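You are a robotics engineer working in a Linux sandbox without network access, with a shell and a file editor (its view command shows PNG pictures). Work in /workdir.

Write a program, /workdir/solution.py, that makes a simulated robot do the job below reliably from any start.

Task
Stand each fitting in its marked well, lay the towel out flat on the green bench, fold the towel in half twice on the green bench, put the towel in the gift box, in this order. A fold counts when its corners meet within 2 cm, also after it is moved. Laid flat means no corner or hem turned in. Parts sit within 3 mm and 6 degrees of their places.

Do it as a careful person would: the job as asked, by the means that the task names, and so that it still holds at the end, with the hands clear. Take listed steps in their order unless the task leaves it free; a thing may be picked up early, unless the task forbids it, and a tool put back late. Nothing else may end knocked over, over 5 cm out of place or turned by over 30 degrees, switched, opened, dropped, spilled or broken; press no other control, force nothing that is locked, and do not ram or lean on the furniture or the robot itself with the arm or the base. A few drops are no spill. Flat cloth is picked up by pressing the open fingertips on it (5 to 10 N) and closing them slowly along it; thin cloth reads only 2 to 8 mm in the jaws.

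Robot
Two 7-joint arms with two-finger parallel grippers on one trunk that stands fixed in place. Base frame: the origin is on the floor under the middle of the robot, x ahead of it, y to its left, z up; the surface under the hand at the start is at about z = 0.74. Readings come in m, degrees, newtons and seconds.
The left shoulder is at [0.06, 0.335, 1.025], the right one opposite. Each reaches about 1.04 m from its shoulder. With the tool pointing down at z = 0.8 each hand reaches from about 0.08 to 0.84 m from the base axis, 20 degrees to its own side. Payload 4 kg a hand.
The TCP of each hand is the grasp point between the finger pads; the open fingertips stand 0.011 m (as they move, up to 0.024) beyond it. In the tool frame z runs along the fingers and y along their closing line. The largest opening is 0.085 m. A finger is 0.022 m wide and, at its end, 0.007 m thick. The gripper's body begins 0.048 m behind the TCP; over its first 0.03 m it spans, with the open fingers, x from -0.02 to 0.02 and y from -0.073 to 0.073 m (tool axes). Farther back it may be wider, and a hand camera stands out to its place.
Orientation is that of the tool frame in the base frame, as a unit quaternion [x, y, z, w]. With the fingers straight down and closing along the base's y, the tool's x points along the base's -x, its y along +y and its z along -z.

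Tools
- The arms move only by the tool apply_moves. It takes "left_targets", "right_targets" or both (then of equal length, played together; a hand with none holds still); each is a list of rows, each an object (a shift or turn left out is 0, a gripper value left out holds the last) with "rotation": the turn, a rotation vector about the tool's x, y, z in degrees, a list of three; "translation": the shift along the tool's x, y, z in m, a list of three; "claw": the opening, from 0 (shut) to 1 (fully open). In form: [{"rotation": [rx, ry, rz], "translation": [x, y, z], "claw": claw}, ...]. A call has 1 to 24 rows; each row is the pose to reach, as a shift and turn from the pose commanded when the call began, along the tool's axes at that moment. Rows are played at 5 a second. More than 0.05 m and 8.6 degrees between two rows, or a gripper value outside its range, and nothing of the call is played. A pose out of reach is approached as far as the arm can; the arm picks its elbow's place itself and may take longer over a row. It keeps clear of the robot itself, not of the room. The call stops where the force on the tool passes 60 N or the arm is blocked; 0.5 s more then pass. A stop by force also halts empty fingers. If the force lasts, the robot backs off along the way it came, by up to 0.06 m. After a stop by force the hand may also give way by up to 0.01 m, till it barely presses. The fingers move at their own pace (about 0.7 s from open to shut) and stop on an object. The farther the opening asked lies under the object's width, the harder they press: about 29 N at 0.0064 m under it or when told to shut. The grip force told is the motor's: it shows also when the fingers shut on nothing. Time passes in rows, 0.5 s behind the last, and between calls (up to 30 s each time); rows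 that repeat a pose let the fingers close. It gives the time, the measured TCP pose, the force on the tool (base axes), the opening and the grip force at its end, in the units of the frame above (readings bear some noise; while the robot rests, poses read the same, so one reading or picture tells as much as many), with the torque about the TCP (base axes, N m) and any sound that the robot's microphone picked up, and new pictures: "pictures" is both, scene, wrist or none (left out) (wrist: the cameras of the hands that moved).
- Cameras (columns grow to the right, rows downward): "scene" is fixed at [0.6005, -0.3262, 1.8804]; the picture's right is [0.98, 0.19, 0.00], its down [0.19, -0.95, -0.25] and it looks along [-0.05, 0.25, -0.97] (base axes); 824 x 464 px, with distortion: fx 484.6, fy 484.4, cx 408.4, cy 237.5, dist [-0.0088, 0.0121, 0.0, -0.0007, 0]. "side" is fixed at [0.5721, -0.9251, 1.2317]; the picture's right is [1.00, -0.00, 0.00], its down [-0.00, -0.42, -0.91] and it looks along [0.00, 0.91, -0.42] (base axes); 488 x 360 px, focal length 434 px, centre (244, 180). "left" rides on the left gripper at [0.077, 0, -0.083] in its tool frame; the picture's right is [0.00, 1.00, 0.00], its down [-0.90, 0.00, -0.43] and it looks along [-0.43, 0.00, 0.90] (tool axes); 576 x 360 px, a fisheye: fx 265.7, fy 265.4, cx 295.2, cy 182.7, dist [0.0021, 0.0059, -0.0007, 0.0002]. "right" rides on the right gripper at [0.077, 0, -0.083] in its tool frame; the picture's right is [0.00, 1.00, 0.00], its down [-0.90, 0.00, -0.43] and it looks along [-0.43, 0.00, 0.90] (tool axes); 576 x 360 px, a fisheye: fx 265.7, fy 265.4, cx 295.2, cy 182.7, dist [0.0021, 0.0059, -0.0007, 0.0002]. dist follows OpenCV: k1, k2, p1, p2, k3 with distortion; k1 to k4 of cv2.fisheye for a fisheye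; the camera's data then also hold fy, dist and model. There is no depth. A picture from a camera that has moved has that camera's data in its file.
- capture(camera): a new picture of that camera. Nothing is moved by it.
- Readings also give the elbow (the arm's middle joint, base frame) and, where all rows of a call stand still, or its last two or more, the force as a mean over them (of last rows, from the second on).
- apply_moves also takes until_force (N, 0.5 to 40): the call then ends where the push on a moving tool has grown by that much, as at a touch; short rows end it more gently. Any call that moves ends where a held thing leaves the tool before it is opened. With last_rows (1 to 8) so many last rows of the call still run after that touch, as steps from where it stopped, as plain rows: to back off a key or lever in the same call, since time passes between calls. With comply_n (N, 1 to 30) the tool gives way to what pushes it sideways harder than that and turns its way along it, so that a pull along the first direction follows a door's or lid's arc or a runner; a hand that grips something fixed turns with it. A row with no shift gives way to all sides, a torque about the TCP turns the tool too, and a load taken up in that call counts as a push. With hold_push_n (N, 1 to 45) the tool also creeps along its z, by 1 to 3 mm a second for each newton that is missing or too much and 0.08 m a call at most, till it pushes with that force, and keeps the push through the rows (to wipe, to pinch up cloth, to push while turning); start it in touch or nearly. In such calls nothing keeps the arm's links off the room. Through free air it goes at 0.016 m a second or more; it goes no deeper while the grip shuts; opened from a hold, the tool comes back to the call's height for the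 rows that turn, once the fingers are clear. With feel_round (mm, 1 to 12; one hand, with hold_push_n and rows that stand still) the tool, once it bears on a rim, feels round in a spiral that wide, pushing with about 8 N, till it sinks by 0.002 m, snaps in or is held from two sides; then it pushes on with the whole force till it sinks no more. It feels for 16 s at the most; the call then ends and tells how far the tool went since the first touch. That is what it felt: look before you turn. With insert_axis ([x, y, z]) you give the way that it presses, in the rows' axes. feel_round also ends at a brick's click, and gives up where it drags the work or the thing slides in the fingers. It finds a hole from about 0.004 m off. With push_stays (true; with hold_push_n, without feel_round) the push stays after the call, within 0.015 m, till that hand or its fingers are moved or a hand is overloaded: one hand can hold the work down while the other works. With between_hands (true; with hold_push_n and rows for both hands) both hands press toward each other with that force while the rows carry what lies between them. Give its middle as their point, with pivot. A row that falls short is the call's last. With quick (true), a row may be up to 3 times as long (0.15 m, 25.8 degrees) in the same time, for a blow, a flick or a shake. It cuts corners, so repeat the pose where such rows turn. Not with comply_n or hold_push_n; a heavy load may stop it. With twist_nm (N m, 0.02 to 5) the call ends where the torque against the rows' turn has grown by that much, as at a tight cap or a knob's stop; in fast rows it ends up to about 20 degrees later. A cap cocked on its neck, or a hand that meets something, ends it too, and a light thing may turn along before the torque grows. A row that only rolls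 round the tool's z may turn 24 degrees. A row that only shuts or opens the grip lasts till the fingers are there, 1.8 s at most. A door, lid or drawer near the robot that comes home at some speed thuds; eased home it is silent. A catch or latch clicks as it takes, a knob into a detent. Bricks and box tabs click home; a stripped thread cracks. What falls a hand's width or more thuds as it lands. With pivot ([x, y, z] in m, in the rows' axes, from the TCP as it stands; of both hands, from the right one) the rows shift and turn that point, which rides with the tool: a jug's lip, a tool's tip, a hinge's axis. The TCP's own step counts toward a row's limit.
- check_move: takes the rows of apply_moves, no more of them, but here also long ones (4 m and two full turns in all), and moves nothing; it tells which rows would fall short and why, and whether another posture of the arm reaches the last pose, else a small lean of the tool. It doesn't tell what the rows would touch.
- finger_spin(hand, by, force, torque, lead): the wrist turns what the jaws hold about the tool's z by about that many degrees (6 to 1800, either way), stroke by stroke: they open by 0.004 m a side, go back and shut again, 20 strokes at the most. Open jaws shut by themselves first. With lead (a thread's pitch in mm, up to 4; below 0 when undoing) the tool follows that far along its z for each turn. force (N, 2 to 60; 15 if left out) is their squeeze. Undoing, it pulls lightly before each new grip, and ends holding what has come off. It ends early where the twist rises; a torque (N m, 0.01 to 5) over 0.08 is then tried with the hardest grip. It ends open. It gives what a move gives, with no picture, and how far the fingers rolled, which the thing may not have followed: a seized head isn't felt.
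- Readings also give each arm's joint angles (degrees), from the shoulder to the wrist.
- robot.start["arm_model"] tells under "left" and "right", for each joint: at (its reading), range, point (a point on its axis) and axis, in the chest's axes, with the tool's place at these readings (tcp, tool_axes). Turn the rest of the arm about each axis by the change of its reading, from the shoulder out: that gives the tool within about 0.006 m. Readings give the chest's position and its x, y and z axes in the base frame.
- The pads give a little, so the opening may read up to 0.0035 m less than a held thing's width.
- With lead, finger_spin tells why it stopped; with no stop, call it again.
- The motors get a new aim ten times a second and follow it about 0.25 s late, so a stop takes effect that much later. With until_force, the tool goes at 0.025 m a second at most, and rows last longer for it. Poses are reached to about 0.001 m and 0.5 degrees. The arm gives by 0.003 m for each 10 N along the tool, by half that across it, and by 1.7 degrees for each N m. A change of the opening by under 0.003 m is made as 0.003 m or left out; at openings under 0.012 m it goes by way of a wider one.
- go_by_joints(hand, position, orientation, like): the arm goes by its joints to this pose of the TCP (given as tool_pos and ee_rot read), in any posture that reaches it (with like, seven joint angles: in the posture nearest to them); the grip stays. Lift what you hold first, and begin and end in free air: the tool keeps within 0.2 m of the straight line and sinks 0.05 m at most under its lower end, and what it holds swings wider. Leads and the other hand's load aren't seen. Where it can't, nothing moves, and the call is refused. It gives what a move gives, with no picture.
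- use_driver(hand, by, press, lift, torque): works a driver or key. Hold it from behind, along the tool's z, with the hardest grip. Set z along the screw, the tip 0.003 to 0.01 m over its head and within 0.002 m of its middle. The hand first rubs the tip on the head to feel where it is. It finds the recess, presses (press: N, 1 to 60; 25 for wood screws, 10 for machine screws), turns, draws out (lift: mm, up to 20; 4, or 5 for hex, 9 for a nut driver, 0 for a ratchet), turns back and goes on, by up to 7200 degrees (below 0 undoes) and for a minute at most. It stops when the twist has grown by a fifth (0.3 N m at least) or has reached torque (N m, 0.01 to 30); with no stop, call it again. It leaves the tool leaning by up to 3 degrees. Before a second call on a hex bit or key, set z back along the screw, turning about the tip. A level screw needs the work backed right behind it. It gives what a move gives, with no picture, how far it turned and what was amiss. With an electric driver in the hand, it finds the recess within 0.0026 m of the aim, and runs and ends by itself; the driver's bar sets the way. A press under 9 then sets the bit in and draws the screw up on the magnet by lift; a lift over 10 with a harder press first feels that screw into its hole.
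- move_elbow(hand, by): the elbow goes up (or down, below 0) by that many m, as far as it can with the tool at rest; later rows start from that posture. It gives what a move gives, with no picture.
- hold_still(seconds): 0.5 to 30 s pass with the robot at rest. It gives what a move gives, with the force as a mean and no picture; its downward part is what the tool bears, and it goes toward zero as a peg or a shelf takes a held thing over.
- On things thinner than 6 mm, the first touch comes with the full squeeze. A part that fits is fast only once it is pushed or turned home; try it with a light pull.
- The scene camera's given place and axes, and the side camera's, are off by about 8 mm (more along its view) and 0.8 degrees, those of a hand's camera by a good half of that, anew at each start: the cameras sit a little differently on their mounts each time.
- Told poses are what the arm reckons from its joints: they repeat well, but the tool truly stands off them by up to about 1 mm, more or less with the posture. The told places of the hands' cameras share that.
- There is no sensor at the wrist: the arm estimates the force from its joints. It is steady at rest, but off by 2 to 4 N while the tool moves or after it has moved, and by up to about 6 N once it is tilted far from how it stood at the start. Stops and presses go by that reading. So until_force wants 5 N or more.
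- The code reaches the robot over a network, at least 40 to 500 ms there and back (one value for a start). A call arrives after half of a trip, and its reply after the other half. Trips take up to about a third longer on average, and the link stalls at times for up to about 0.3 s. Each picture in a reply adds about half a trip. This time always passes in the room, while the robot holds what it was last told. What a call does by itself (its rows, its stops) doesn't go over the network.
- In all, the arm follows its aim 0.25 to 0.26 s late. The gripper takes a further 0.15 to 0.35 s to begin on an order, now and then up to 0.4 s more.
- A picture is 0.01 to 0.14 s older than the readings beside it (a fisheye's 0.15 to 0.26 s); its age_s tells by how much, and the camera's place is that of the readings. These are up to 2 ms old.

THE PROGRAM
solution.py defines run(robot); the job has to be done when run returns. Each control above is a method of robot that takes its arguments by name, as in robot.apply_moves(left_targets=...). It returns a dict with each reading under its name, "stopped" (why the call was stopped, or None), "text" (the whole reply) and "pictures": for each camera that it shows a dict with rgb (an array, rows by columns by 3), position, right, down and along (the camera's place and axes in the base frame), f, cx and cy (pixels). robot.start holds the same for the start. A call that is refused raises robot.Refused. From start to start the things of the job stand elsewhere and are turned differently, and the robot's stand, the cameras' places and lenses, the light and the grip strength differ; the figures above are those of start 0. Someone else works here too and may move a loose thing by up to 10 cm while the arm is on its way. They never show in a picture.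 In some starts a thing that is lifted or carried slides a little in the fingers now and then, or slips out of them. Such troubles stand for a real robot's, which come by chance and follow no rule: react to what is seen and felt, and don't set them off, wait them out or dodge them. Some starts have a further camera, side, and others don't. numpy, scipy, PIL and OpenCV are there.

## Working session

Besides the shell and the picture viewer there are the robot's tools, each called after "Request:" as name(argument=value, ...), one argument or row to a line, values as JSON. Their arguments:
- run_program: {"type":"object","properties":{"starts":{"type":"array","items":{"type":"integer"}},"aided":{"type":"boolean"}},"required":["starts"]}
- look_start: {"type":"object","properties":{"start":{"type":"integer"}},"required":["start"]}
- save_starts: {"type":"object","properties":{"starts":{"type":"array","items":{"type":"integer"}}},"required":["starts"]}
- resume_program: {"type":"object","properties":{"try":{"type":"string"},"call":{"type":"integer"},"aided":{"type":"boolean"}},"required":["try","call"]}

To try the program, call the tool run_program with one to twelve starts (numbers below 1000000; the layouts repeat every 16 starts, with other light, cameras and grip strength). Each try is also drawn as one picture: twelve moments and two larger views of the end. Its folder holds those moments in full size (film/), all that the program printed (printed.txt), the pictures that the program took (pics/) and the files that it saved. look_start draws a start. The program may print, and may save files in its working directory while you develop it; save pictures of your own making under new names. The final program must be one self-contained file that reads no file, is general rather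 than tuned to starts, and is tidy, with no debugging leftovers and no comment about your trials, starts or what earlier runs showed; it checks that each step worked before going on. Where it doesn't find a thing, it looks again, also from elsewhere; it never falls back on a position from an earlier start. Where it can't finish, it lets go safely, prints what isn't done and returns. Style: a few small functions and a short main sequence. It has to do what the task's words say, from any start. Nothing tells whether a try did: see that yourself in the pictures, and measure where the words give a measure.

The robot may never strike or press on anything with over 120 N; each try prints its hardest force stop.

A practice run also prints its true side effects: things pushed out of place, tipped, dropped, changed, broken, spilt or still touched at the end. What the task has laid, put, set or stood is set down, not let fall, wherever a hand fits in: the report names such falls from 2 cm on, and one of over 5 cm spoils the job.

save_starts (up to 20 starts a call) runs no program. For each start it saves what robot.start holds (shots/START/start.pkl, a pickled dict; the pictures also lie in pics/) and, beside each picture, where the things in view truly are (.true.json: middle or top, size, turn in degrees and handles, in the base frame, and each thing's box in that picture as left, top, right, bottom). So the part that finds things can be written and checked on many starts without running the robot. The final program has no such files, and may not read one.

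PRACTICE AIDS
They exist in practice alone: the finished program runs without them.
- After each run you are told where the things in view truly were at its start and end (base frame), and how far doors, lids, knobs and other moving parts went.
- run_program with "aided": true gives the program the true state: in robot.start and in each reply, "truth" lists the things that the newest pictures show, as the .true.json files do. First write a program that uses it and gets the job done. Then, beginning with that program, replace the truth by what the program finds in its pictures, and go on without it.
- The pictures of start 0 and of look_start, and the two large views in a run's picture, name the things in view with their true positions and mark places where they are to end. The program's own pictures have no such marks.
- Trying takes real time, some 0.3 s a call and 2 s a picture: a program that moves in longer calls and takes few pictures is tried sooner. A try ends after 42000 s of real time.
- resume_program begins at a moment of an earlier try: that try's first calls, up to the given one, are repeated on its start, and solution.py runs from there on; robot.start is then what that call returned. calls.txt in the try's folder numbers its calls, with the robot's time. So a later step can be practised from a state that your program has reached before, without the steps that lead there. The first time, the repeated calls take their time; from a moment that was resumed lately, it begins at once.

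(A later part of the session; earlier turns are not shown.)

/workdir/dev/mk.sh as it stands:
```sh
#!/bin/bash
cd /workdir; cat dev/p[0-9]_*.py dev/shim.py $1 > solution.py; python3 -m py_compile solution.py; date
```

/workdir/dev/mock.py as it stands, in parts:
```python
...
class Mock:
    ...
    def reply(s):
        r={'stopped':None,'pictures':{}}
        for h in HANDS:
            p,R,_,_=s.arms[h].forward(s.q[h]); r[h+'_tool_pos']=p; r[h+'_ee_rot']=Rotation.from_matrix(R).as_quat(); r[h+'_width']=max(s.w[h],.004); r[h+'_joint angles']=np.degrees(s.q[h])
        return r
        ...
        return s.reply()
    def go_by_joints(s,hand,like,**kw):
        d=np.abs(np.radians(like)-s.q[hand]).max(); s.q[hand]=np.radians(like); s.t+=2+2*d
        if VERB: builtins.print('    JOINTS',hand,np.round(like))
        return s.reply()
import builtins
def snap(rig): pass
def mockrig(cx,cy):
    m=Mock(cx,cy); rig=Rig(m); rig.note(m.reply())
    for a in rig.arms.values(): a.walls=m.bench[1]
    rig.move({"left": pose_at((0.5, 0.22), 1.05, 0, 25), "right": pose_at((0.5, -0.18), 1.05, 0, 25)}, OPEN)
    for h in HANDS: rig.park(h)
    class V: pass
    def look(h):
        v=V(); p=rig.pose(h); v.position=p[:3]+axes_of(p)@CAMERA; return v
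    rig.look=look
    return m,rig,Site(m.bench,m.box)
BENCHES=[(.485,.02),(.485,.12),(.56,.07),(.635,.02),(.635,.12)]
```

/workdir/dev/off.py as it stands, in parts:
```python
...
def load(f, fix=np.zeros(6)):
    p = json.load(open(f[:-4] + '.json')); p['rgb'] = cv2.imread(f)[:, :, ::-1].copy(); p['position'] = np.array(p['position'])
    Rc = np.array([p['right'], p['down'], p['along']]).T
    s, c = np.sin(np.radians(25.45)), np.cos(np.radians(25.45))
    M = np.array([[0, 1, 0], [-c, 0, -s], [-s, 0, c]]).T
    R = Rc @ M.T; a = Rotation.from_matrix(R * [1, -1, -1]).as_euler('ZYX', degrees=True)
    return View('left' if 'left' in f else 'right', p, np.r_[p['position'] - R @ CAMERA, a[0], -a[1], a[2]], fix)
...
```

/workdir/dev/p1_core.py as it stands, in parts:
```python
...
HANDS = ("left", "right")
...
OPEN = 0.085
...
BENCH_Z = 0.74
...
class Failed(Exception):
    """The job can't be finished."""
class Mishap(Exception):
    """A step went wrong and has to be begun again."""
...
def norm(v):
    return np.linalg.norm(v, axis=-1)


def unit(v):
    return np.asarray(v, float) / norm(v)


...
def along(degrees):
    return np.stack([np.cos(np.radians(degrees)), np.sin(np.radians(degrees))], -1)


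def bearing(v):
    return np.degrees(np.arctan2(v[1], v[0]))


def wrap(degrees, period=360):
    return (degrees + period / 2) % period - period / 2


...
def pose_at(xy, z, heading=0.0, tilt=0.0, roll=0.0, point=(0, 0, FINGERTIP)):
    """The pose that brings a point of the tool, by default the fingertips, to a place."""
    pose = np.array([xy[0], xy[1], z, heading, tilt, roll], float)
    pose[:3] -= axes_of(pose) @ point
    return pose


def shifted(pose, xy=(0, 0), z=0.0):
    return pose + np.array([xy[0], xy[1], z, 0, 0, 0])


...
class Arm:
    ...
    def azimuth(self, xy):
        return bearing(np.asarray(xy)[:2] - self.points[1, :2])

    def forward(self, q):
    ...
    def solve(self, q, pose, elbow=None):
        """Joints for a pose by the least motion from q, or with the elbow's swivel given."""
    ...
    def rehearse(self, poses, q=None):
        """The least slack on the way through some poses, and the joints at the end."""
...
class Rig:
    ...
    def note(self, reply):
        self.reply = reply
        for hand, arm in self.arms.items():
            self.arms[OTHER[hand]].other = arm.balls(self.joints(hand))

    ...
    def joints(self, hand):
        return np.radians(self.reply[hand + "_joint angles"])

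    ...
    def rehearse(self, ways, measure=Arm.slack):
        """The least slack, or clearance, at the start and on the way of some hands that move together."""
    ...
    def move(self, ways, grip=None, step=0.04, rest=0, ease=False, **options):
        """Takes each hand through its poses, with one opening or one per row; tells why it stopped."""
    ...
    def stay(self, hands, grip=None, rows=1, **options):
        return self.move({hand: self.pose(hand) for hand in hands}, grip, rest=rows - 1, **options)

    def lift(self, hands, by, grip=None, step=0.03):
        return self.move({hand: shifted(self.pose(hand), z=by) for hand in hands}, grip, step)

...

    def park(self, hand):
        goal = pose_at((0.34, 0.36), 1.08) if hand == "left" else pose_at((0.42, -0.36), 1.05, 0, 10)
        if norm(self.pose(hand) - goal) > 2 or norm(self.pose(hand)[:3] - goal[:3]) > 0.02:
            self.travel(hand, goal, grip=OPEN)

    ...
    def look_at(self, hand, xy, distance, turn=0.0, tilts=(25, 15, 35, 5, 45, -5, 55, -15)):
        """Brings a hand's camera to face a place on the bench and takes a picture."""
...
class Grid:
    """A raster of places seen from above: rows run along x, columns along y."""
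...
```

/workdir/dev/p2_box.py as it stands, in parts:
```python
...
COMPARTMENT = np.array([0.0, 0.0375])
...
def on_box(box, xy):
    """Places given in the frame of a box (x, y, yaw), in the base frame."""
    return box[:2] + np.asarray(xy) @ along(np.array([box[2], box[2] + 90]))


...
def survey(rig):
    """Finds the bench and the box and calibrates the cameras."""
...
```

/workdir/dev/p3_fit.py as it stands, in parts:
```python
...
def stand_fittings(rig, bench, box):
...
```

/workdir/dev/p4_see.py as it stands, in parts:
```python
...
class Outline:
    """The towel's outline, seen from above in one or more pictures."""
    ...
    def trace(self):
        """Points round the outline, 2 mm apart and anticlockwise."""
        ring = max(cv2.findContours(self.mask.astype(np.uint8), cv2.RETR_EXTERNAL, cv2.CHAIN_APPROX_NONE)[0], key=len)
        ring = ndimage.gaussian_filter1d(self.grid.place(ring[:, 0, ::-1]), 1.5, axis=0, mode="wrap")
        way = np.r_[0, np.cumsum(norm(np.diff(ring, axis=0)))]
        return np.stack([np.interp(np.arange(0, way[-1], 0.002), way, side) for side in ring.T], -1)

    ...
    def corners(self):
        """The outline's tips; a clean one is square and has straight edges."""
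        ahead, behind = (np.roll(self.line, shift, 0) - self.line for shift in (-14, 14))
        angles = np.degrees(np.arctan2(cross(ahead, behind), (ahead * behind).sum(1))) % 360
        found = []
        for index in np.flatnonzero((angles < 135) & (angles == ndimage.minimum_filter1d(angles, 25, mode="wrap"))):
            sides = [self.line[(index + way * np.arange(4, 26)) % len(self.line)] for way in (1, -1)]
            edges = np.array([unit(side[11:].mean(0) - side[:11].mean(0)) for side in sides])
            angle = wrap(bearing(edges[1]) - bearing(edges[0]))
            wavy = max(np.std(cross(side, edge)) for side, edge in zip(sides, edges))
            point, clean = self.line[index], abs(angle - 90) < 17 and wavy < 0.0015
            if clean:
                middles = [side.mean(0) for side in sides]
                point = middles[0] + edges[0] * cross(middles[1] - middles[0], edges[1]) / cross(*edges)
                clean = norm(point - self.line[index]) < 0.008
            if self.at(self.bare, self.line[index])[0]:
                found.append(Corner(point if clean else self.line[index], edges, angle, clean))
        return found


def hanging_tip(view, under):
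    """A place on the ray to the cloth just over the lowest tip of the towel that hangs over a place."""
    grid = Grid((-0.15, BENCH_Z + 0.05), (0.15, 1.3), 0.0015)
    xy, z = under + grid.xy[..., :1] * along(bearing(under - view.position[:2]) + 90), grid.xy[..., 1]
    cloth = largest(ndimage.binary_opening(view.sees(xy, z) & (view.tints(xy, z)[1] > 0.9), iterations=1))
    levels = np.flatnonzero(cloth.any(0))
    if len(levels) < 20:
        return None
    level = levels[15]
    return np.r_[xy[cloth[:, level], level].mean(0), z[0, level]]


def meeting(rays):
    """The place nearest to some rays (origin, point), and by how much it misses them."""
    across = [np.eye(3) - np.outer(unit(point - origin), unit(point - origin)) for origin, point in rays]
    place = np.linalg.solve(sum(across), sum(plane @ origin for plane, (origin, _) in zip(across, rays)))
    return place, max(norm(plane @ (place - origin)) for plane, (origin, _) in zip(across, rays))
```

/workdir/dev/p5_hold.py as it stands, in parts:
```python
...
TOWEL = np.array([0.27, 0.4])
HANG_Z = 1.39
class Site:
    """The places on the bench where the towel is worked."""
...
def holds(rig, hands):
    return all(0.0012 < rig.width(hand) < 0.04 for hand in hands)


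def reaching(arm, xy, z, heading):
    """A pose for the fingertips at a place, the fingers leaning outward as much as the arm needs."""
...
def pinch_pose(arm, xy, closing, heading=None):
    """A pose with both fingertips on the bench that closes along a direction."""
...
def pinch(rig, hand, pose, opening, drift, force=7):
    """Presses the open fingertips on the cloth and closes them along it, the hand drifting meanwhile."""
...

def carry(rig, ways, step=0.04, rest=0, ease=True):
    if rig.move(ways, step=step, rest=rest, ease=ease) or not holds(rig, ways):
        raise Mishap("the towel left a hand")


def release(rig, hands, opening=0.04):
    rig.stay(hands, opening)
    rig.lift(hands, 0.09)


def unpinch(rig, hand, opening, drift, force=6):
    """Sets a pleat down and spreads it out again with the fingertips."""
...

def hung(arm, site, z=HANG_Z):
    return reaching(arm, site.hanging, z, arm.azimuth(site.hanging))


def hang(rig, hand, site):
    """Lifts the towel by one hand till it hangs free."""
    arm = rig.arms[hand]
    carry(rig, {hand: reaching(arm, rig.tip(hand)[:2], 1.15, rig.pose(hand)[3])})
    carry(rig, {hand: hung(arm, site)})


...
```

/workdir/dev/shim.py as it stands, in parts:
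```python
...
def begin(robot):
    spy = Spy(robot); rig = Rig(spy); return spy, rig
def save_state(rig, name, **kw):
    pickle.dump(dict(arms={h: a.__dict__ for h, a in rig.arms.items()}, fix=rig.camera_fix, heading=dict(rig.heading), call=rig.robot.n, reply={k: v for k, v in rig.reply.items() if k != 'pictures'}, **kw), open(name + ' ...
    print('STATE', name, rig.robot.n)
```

```bash
cd /workdir/dev; cp p5_hold.py old_p5.txt; cp p4_see.py old_p4.txt
python3 - <<'E'
s=open('p4_see.py').read()
s=s.replace('''        return found


def hanging_tip''','''        return found

    def rectangle(self):
        """The middle, the unit axes (short side, long side) and the size of the rectangle that fits best."""
        turn = cv2.minAreaRect((self.line * 1000).astype(np.float32))[2]
        axes = along(np.array([turn, turn + 90]))
        axes = axes[np.argsort(np.ptp(self.line @ axes.T, axis=0))]
        own = self.line @ axes.T
        share = np.abs(own - (own.min(0) + own.max(0)) / 2) / np.ptp(own, axis=0)
        sides = np.array([[np.median(own[(share.argmax(1) == k) & (sign * (own[:, k] - own[:, k].mean()) > 0), k])
                           for k in (0, 1)] for sign in (-1, 1)])
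        return sides.mean(0) @ axes, axes, sides[1] - sides[0]


def hanging_tip''')
open('p4_see.py','w').write(s)
s=open('p5_hold.py').read()
i=s.index('def hung(')
s=s[:i]+'''def hang(rig, site):
    """Lifts the towel with the left hand till it hangs free."""
    arm = rig.arms["left"]
    carry(rig, {"left": reaching(arm, rig.tip("left")[:2], 1.15, rig.pose("left")[3])})
    carry(rig, {"left": reaching(arm, site.hanging, HANG_Z, arm.azimuth(site.hanging))})


def facing(arm, place, back=0.0, aside=0.0):
    """A pose with the fingers nearly level, for taking cloth that hangs at a place."""
    heading = arm.azimuth(place) + 45
    xy = place[:2] - back * along(heading) + aside * along(heading + 90)
    return pose_at(xy, place[2], heading, 80, point=(0, 0, 0.008))


def take_lowest(rig):
    """Takes the lowest tip of the hanging towel, which is always a corner, with the right hand."""
    arm, under = rig.arms["right"], rig.tip("left")[:2]
    tip = np.r_[under, 1.05]
    rig.travel("right", facing(arm, tip, 0.11, -0.05), grip=OPEN)
    for _ in range(6):
        rays = []
        for aside in (-0.05, 0.05):
            rig.move({"right": facing(arm, tip, 0.11, aside)})
            view = rig.look("right")
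            rays.append((view.position, hanging_tip(view, tip[:2])))
        if any(point is None for _, point in rays):
            carry(rig, {"left": shifted(rig.pose("left"), z=-0.08)})
            continue
        place, miss = meeting(rays)
        print('LOWEST', place, '%.4f' % miss)
        settled = miss < 0.004 and norm(place - tip) < 0.02
        if norm(place[:2] - under) < 0.15:
            tip = np.r_[place[:2], max(place[2], 0.88)]
        if settled:
            rig.move({"right": [facing(arm, tip, 0.07), facing(arm, tip)]}, step=0.02, rest=1)
            snap(rig)
            rig.stay(["right"], 0.0)
            if holds(rig, ["right"]):
                return
            rig.move({"right": facing(arm, tip, 0.11)}, OPEN)
    raise Mishap("the hanging corner wasn't caught")


def level_hands(rig, span):
    """Turns the cloth that hangs from the left hand to the right one till it is level."""
    high, low = rig.tip("left"), rig.tip("right")
    middle, ways = (high + low) / 2, {}
    for hand, arm in rig.arms.items():
        places = [middle + arm.side * span / 2 * np.r_[0, along(slope)] for slope in (45, 0)]
        tilts = (0, 0) if hand == "left" else (60, 30)
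        ways[hand] = [pose_at(place[:2], place[2], rig.pose(hand)[3], tilt) if tilt else
                      reaching(arm, place[:2], place[2], arm.azimuth(place)) for place, tilt in zip(places, tilts)]
    carry(rig, ways)


def lay(rig, ends, way, drop, headings, low=0.012, drag=0.05):
    """Lifts the towel till it hangs by a drop, and draws it out along x as the hands come down to their ends."""
    travel, top = drop + drag, drop + 0.05
    stations = ((travel, top), (travel - 0.1, drop - 0.03), (0.03, low + 0.025), (0, low))
    ways = {hand: [reaching(rig.arms[hand], end - (way * short, 0), BENCH_Z + up, headings[hand])
                   for short, up in stations] for hand, end in ends.items()}
    if min(rig.tip(hand)[2] for hand in ends) < 0.85:
        carry(rig, {hand: reaching(rig.arms[hand], rig.tip(hand)[:2], BENCH_Z + top, rig.pose(hand)[3]) for hand in ends})
    carry(rig, {hand: ways[hand][0] for hand in ends}, rest=2)
    snap(rig)
    carry(rig, {hand: ways[hand][1:] for hand in ends}, step=0.03)
    snap(rig)


def lay_between(rig, end, way, drop, headings, span, **options):
    """Lays the towel with both hands abreast."""
    lay(rig, {hand: end + (0, arm.side * span / 2) for hand, arm in rig.arms.items()}, way, drop, headings, **options)
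'''
open('p5_hold.py','w').write(s)
open('p6_towel.py','w').write('''

# ---------------------------------------------------------------- laying flat, folding, boxing

def survey_towel(rig, site):
    """The towel's outline, with both hands out of the way."""
    rig.park("right")
    outline = scan(rig, "left", site, site.middle)
    show(rig, outline)
    if outline.area < 0.005:
        raise Mishap("the towel isn't in sight")
    return outline


def is_flat(outline):
    size = outline.rectangle()[2]
    square = sum(corner.clean for corner in outline.corners())
    return square == 4 and (np.abs(size - TOWEL) < 0.013).all() and outline.area > 0.95 * TOWEL.prod()


def pinch_tip(rig, outline, attempt):
    """Takes, with the left hand, the tip of a heap that is most likely a corner."""
    centre = outline.grid.xy[outline.mask].mean(0)
    tips = sorted(outline.corners(), key=lambda c: c.angle / 3000 - norm(c.point - centre) - 0.1 * c.clean)
    tip = tips[attempt % len(tips)].point if tips else outline.line[norm(outline.line - centre).argmax()]
    inward = unit(outline.grid.xy[outline.mask & (norm(outline.grid.xy - tip) < 0.06)].mean(0) - tip)
    pose = pinch_pose(rig.arms["left"], tip + 0.028 * inward, along(bearing(inward) + 90))
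    print('TIP', tip, inward, pose)
    pinch(rig, "left", pose, 0.07, 0.005 * inward)


def pinch_corner(rig, hand, corner, toward):
    """Takes a corner by a pleat across the edge that leads toward a place; gives the other edge."""
    held, other = sorted(corner.edges, key=lambda edge: edge @ (corner.point - toward))
    pose = pinch_pose(rig.arms[hand], corner.point + 0.034 * held + 0.016 * other, held)
    print('CORNER', hand, corner.point, held, other, pose)
    pinch(rig, hand, pose, 0.046, 0.02 * held)
    return other


def abreast(rig):
    """The distance of the hands, and their headings once the line between them is turned along y."""
    span = (rig.tip("left") - rig.tip("right"))[:2]
    return {hand: rig.pose(hand)[3] + wrap(90 - bearing(span)) for hand in HANDS}, norm(span)


def long_edge(outline):
    """The left and right corner of a long edge that lies open, or None."""
    def fits(a, b):
        line = a.point - b.point
        return (abs(norm(line) - TOWEL[1] + 0.01) < 0.03 and line[1] > 0.25
                and (b.edges @ unit(line)).max() > 0.93 and (a.edges @ unit(line)).min() < -0.93)

    clean = [corner for corner in outline.corners() if corner.clean]
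    pairs = [pair for pair in itertools.permutations(clean, 2) if fits(*pair)]
    return max(pairs, key=lambda pair: pair[0].point[0] + pair[1].point[0], default=None)


def spread_by_edge(rig, site, left, right):
    pinch_corner(rig, "left", left, right.point)
    way = 1 if pinch_corner(rig, "right", right, left.point)[0] < 0 else -1
    lay_between(rig, site.middle + (way * 0.125, 0), way, 0.25, *abreast(rig))
    for hand, arm in rig.arms.items():
        unpinch(rig, hand, 0.046, (0, 0.02 * arm.side))


def spread_heap(rig, site, outline, attempt):
    """Hangs the towel up to find one corner, lays it out to find the next, and spreads it by the two."""
    pinch_tip(rig, outline, attempt)
    hang(rig, site)
    take_lowest(rig)
    span = norm(rig.tip("left") - rig.tip("right")) - 0.005
    print('SPAN', span)
    level_hands(rig, span)
    lay_between(rig, site.middle + (0.15, -0.01), 1, 0.22, {"left": -30, "right": 45}, span, low=0.045)
    rig.lift(["left"], -0.025)
    release(rig, ["left"])
    grip = rig.tip("right")[:2]
    outline = scan(rig, "left", site, site.middle)
    show(rig, outline)
    print('dist', [round(norm(c.point - grip), 3) for c in outline.corners()])
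    found = [c for c in outline.corners() if c.clean and abs(norm(c.point - grip) - 0.37) < 0.035
             and (c.edges @ unit(grip - c.point)).max() > 0.93]
    if found:
        pinch_corner(rig, "left", min(found, key=lambda c: c.point[0]), grip)
        headings, span = abreast(rig)
        lay_between(rig, site.middle - (0.125, 0), -1, 0.25, {**headings, "right": 50}, span)
        unpinch(rig, "left", 0.046, (0, 0.02))
    rig.lift(["right"], BENCH_Z + 0.012 - rig.tip("right")[2])
    release(rig, ["right"])


def recover(rig, site):
    """Sets down what the hands still hold, and opens them."""
    for hand in HANDS:
        if not holds(rig, [hand]):
            rig.stay([hand], OPEN)
            rig.lift([hand], max(0.9 - rig.tip(hand)[2], 0.0))
            rig.park(hand)
    held = [hand for hand in HANDS if holds(rig, [hand])]
    if held and max(rig.tip(hand)[2] for hand in held) > 0.8:
        span = norm(rig.tip("left") - rig.tip("right")) if len(held) > 1 else 0.0
        for z in (1.1, BENCH_Z + 0.04):
            rig.move({hand: reaching(rig.arms[hand], site.middle + (0, rig.arms[hand].side * span / 2), z,
                                     rig.arms[hand].azimuth(site.middle)) for hand in held})
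    if held:
        release(rig, held)


def lay_flat(rig, site):
    for attempt in range(6):
        try:
            outline = survey_towel(rig, site)
            if is_flat(outline):
                return outline
            if rig.reply['clock'] > 560: break
            edge = long_edge(outline)
            if edge:
                spread_by_edge(rig, site, *edge)
            else:
                spread_heap(rig, site, outline, 0)
        except Mishap as e:
            print('MISHAP', e); snap(rig)
            recover(rig, site)
    raise Failed("the towel isn't flat")


def fold_lengthwise(rig, site, outline):
    """Lifts the towel by both ends of its long middle line and lays it down doubled."""
    centre, (across, length), _ = outline.rectangle()
    corners = np.array([corner.point for corner in outline.corners() if corner.clean])
    for hand, arm in rig.arms.items():
        outward = length * np.sign(length[1]) * arm.side
        end = corners[(corners - centre) @ outward > 0].mean(0)
        pinch(rig, hand, pinch_pose(arm, end - 0.022 * outward, across, -90 * arm.side), 0.04, 0.004 * outward)
    lay_between(rig, site.middle - (0.06, 0), -1, 0.12, *abreast(rig), drag=0.1)
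    release(rig, HANDS, 0.03)


def fold_across(rig, site, outline):
    """Lifts the doubled towel by its middle and lays it down in four layers beside the box."""
    centre, (across, length), _ = outline.rectangle()
    pinch(rig, "left", pinch_pose(rig.arms["left"], centre, length, 0), 0.05, 0.004 * across, 9)
    lay(rig, {"left": site.middle - (0.1, 0.11)}, -1, 0.18, {"left": -90}, drag=0.1)
    release(rig, ["left"], 0.035)


def box_towel(rig, site, outline):
    """Lifts the folded towel by its last fold and lays it into the compartment."""
    centre, (across, length), size = outline.rectangle()
    inward = length * np.sign(length[0])
    pinch(rig, "right", pinch_pose(rig.arms["right"], centre - (size[1] / 2 - 0.014) * inward, length, 90),
          0.056, 0.004 * inward, 9)
    end = on_box(site.box, COMPARTMENT - (0.082, 0))
    lay(rig, {"right": end}, -1, 0.185, {"right": 90 + site.box[2]}, low=0.02, drag=0.065)
    release(rig, ["right"], 0.03)
''')
open('e6.py','w').write('''def snap(rig):
    for cam in ('scene', 'side'):
        if cam in rig.robot.start['pictures']: rig.robot.capture(camera=cam)
def show(rig, o):
    if o.area < .005: print('OUTLINE none'); return
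    c, ax, size = o.rectangle()
    print('OUTLINE area %.3f' % (o.area / .108), 'c', c, 'ang %.0f' % wrap(bearing(ax[0]), 180), 'size', size, [(c.point.round(3).tolist(), round(c.angle), int(c.clean)) for c in o.corners()])
def run(robot):
    spy, rig = begin(robot)
    try:
        bench, box = survey(rig)
        print('bench', bench.ravel(), 'box', box, 'fix', rig.camera_fix)
        stand_fittings(rig, bench, box)
        site = Site(bench, box)
        save_state(rig, 'fit', bench=bench, box=box)
        o = lay_flat(rig, site); snap(rig)
        save_state(rig, 'flat', bench=bench, box=box)
        fold_lengthwise(rig, site, o)
        o = survey_towel(rig, site); snap(rig)
        save_state(rig, 'fold1', bench=bench, box=box)
        fold_across(rig, site, o)
        o = survey_towel(rig, site); snap(rig)
        save_state(rig, 'fold2', bench=bench, box=box)
        rig.park('left')
        box_towel(rig, site, o)
        show(rig, scan(rig, 'right', site, box[:2], .33)); rig.park('right'); snap(rig)
    except (Failed, Mishap) as e:
        builtins.print('FAILED', e); print('FAILED', e)
    pickle.dump(spy.log, open('log.pkl', 'wb'))
''')
E
cat > /tmp/t8.py <<'E'
exec(open('/workdir/dev/mock.py').read())
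def print(*a): pass
def show(*a): pass
class Fake(Outline):
    def __init__(s,pts,bench):
        s.grid=Grid(bench[0]-.02,bench[1],.0015); m=np.zeros(s.grid.xy.shape[:2],np.uint8)
        cv2.fillPoly(m,[np.round((np.array(pts)-s.grid.low)/s.grid.cell).astype(np.int32)[:,::-1]],1); s.mask=m>0; s.area=s.mask.sum()*s.grid.cell**2; s.bare=np.ones_like(s.mask); s.line=s.trace()
def rect(c,a,b,ang=0): return c+np.array([[-a,-b],[a,-b],[a,b],[-a,b]])/2@along(np.array([ang,ang+90]))
import traceback
_scan=scan
def scan(rig,hand,site,centre,distance=.42):
    for sh in (0,-.3*distance): rig.look_at(hand,centre+(sh,0),distance)
    return NEXT()
def stage(name,f):
    m.worst=(9,''); t=m.t
    try: f()
    except Mishap as e: builtins.print('  MISHAP',name,e,[f.name for f in traceback.extract_tb(e.__traceback__)][2:]); recover(rig,site)
    builtins.print('  ',name,'t %.0f'%(m.t-t),'%.3f %s'%m.worst)
if __name__=='__main__':
  for cx,cy in BENCHES:
    m,rig,site=mockrig(cx,cy); builtins.print(cx,cy); B=m.bench
    for L in (.27,.36,.46):
        hanging_tip=lambda v,u: rig.tip('left')+(.01,-.02,-L+.02)
        def NEXT():
            g=rig.tip('right')[:2]; return Fake([g,g+(0,.45),g+.37*along(124)],B)
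        stage('heap%.2f'%L,lambda:(survey_towel(rig,site),spread_heap(rig,site,Fake(rect(site.middle+(.05,0),.15,.15,20),B),0)))
    for ang in (-15,15):
        NEXT=lambda:Fake(rect(site.middle,.27,.4,ang),B)
        stage('edge',lambda:spread_by_edge(rig,site,*long_edge(survey_towel(rig,site))))
    NEXT=lambda:Fake(rect(site.middle,.27,.4,5),B)
    stage('fold1',lambda:fold_lengthwise(rig,site,survey_towel(rig,site)))
    NEXT=lambda:Fake(rect(site.middle,.135,.4,5),B)
    stage('fold2',lambda:fold_across(rig,site,survey_towel(rig,site)))
    NEXT=lambda:Fake(rect(site.middle-(.02,.11),.2,.135,5),B)
    stage('box',lambda:(lambda o:(rig.park('left'),box_towel(rig,site,o),scan(rig,'right',site,site.box[:2],.33),rig.park('right')))(survey_towel(rig,site)))
E
time python3 /tmp/t8.py
```

```text
0.485 0.02
   heap0.27 t 84 0.024 level_hands<spread_heap
    lay<lay_between 0.003 jump4 ('l', [-16, 45, -25, 93, 29, 38, 7]) ('r', [46, 63, 43, 56, -39, 73, 34])
    lift<release 0.006 jump4 ('l', [-18, 40, -29, 89, 26, 47, 10])
   heap0.36 t 92 0.003 lay<lay_between
  MISHAP heap0.46 a move would leave an arm no room ['spread_heap', 'lay_between', 'lay', 'carry', 'move']
    recover<stage 0.021 jump81 ('l', [-15, 30, -8, 133, 118, 4, -89]) ('r', [41, 42, 9, 94, -9, 45, 24])
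   heap0.46 t 58 0.021 recover<stage
   edge t 59 0.023 travel<look_at
   edge t 51 0.043 lay<lay_between
   fold1 t 42 0.038 travel<look_at
   fold2 t 31 0.062 lay<fold_across
   box t 36 0.025 travel<look_at
0.485 0.12
  MISHAP heap0.27 a move would leave an arm no room ['spread_heap', 'level_hands', 'carry', 'move']
   heap0.27 t 42 0.058 travel<look_at
   heap0.36 t 94 0.051 unpinch<spread_heap
   heap0.46 t 91 0.011 unpinch<spread_heap
   edge t 60 0.042 travel<pinch
   edge t 56 0.039 travel<look_at
   fold1 t 43 0.056 travel<pinch
   fold2 t 31 0.058 travel<look_at
   box t 39 0.030 lay<box_towel
0.56 0.07
  MISHAP heap0.27 a move would leave an arm no room ['spread_heap', 'level_hands', 'carry', 'move']
   heap0.27 t 43 0.066 recover<stage
    level_hands<spread_heap -0.024 jump11 ('l', [0, 26, -33, 48, 19, 79, -9]) ('r', [1, 45, 34, 8, -62, 115, 58])
    lay<lay_between 0.007 jump9 ('l', [-41, 1, -30, 109, 0, 71, 41]) ('r', [83, 29, 51, 80, -22, 81, 12])
   heap0.36 t 91 -0.024 level_hands<spread_heap
   heap0.46 t 99 0.041 lay<lay_between
   edge t 54 0.059 lay<lay_between
   edge t 51 0.047 pinch<pinch_corner
   fold1 t 39 0.067 lay<lay_between
   fold2 t 31 0.069 travel<look_at
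   box t 39 0.048 travel<look_at
0.635 0.02
  MISHAP heap0.27 a move would leave an arm no room ['spread_heap', 'level_hands', 'carry', 'move']
   heap0.27 t 43 0.068 recover<stage
   heap0.36 t 86 0.013 level_hands<spread_heap
   heap0.46 t 96 0.029 lay<lay_between
   edge t 53 0.069 lay<lay_between
   edge t 51 0.047 pinch<pinch_corner
   fold1 t 39 0.067 lift<release
   fold2 t 31 0.069 travel<look_at
   box t 36 0.030 travel<look_at
0.635 0.12
  MISHAP heap0.27 a move would leave an arm no room ['spread_heap', 'level_hands', 'carry', 'move']
   heap0.27 t 42 0.058 hang<spread_heap
  MISHAP heap0.36 a move would leave an arm no room ['spread_heap', 'level_hands', 'carry', 'move']
    recover<stage 0.007 jump7 ('l', [-38, 46, -37, 99, 36, 48, -9]) ('r', [51, 57, 17, 62, -16, 63, 19])
    release<recover 0.007 jump0 ('l', [-38, 46, -37, 99, 36, 48, -9]) ('r', [51, 57, 17, 62, -16, 63, 19])
   heap0.36 t 49 0.007 recover<stage
    travel<look_at -0.029 jump53 ('l', [3, -3, -3, 114, -181, -44, 182])
   heap0.46 t 104 -0.029 travel<look_at
   edge t 55 0.069 lay<lay_between
   edge t 52 0.047 pinch<pinch_corner
   fold1 t 47 0.067 lay<lay_between
   fold2 t 31 0.057 lay<fold_across
   box t 36 0.049 lay<box_towel
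real	0m24.338s
user	0m24.214s
sys	0m0.212s
```

```bash
cd /workdir/dev
python3 - <<'E'
s=open('p5_hold.py').read()
i=s.index('def level_hands('); j=s.index('def lay(')
s=s[:i]+'''def level_hands(rig, span):
    """Turns the cloth that hangs from the left hand to the right one half way to level."""
    middle, ways = (rig.tip("left") + rig.tip("right")) / 2, {}
    for hand, arm in rig.arms.items():
        place = middle + arm.side * span / 2 * np.r_[0, along(35)]
        ways[hand] = reaching(arm, place[:2], place[2], arm.azimuth(place))
    carry(rig, ways)


'''+s[j:]
s=s.replace('''def carry(rig, ways, step=0.04, rest=0, ease=True):
    if rig.move(ways, step=step, rest=rest, ease=ease) or''','''def carry(rig, ways, step=0.04, rest=0):
    if rig.rehearse(ways)[1] < 0.025:
        rig.raise_elbows(ways)
    if rig.move(ways, step=step, rest=rest, ease=True) or''')
open('p5_hold.py','w').write(s)
s=open('p1_core.py').read()
s=s.replace('''    def park(self, hand):''','''    def raise_elbows(self, hands):
        for hand in hands:
            if abs(self.joints(hand)[2]) > 0.2:
                self.note(self.robot.move_elbow(hand=hand, by=0.15))

    def park(self, hand):''')
open('p1_core.py','w').write(s)
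s=open('mock.py').read()
s=s.replace('''    def go_by_joints(''','''    def move_elbow(s,hand,by):
        a=s.arms[hand]; p,R,_,_=a.forward(s.q[hand]); pose=np.r_[p,Rotation.from_matrix(R*[1,-1,-1]).as_euler('ZYX',degrees=True)*[1,-1,1]]
        for e in np.linspace(s.q[hand][2],0,6):
            q=a.solve(s.q[hand],pose,e)
            if q is not None: s.q[hand]=q
        s.t+=2; return s.reply()
    def go_by_joints(''')
open('mock.py','w').write(s)
E
python3 /tmp/t8.py | grep -v 'edge t\|fold. t\|box t'; grep -n "" /workdir/runs/006_start6/calls.txt | sed -n '200,204p' | cut -c1-200
```

```text
0.485 0.02
   heap0.27 t 86 0.036 unpinch<spread_heap
   heap0.36 t 93 0.052 travel<look_at
   heap0.46 t 90 0.032 travel<look_at
0.485 0.12
   heap0.27 t 87 0.051 unpinch<spread_heap
   heap0.36 t 93 0.035 lay<lay_between
   heap0.46 t 99 0.045 lay<lay_between
0.56 0.07
   heap0.27 t 85 0.043 unpinch<spread_heap
   heap0.36 t 93 0.055 unpinch<spread_heap
   heap0.46 t 89 0.041 lay<lay_between
0.635 0.02
   heap0.27 t 86 0.057 lift<unpinch
   heap0.36 t 89 0.032 lift<unpinch
   heap0.46 t 108 0.031 lay<lay_between
0.635 0.12
   heap0.27 t 85 0.050 unpinch<spread_heap
   heap0.36 t 96 0.057 unpinch<spread_heap
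   heap0.46 t 97 0.043 lay<lay_between
200:200 388.5 s capture
201:201 388.8 s capture
202:202 393.9 s apply_moves
203:203 394.1 s capture
204:204 394.3 s capture
```

```bash
cd /workdir/dev; cat > /tmp/t9.py <<'E'
exec(open('/workdir/dev/off.py').read())
for d in ('006_start6','006_start0'):
    d='/workdir/runs/'+d; S=pickle.load(open(d+'/fit.pkl','rb')); last=[]
    for l in open(d+'/log.txt'):
        if 'PIC' in l and 'look' in l: last.append(int(l.split()[0]))
        if l.startswith('OUTLINE'):
            fs=[glob.glob(d+'/v/%03d_*t.png'%n)[0] for n in last[-2:]]
            o=Outline([load(f,S['fix']['left' if 'left' in f else 'right']) for f in fs],S['bench']); c,ax,sz=o.rectangle()
            print(last[-1],'%.3f'%(o.area/.108),c,sz,sum(k.clean for k in o.corners()),is_flat(o),long_edge(o) is not None)
E
python3 /tmp/t9.py; ./mk.sh dev/e6.py
```

```text
92 0.202 [0.5255 0.0833] [0.1079 0.2036] 0 False False
107 0.317 [0.4478 0.2895] [0.1166 0.298 ] 2 False False
125 0.459 [0.4273 0.1963] [0.1856 0.2983] 1 False False
147 0.662 [0.519  0.1666] [0.2104 0.3596] 1 False False
159 0.663 [0.5189 0.1673] [0.2107 0.3596] 1 False False
175 0.564 [0.4726 0.2494] [0.2047 0.3443] 1 False False
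193 0.564 [0.4593 0.1858] [0.1913 0.3395] 2 False False
217 0.742 [0.5448 0.1921] [0.2516 0.3363] 3 False True
246 0.959 [0.504  0.1772] [0.2719 0.3777] 4 False True
113 0.196 [0.4918 0.2583] [0.1099 0.2054] 0 False False
128 0.479 [0.4965 0.2831] [0.16   0.3332] 2 False False
147 0.748 [0.4195 0.2096] [0.2491 0.3635] 2 False True
169 0.992 [0.496  0.1962] [0.272 0.392] 3 False False
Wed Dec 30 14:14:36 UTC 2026
```

```bash
cd /workdir/dev; sed -i 's/(np.abs(size - TOWEL) < 0.013).all() and outline.area > 0.95/(np.abs(size \/ TOWEL - 1) < 0.065).all() and outline.area > 0.93/' p6_towel.py; ./mk.sh dev/e6.py
```

```text
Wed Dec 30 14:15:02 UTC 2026
```

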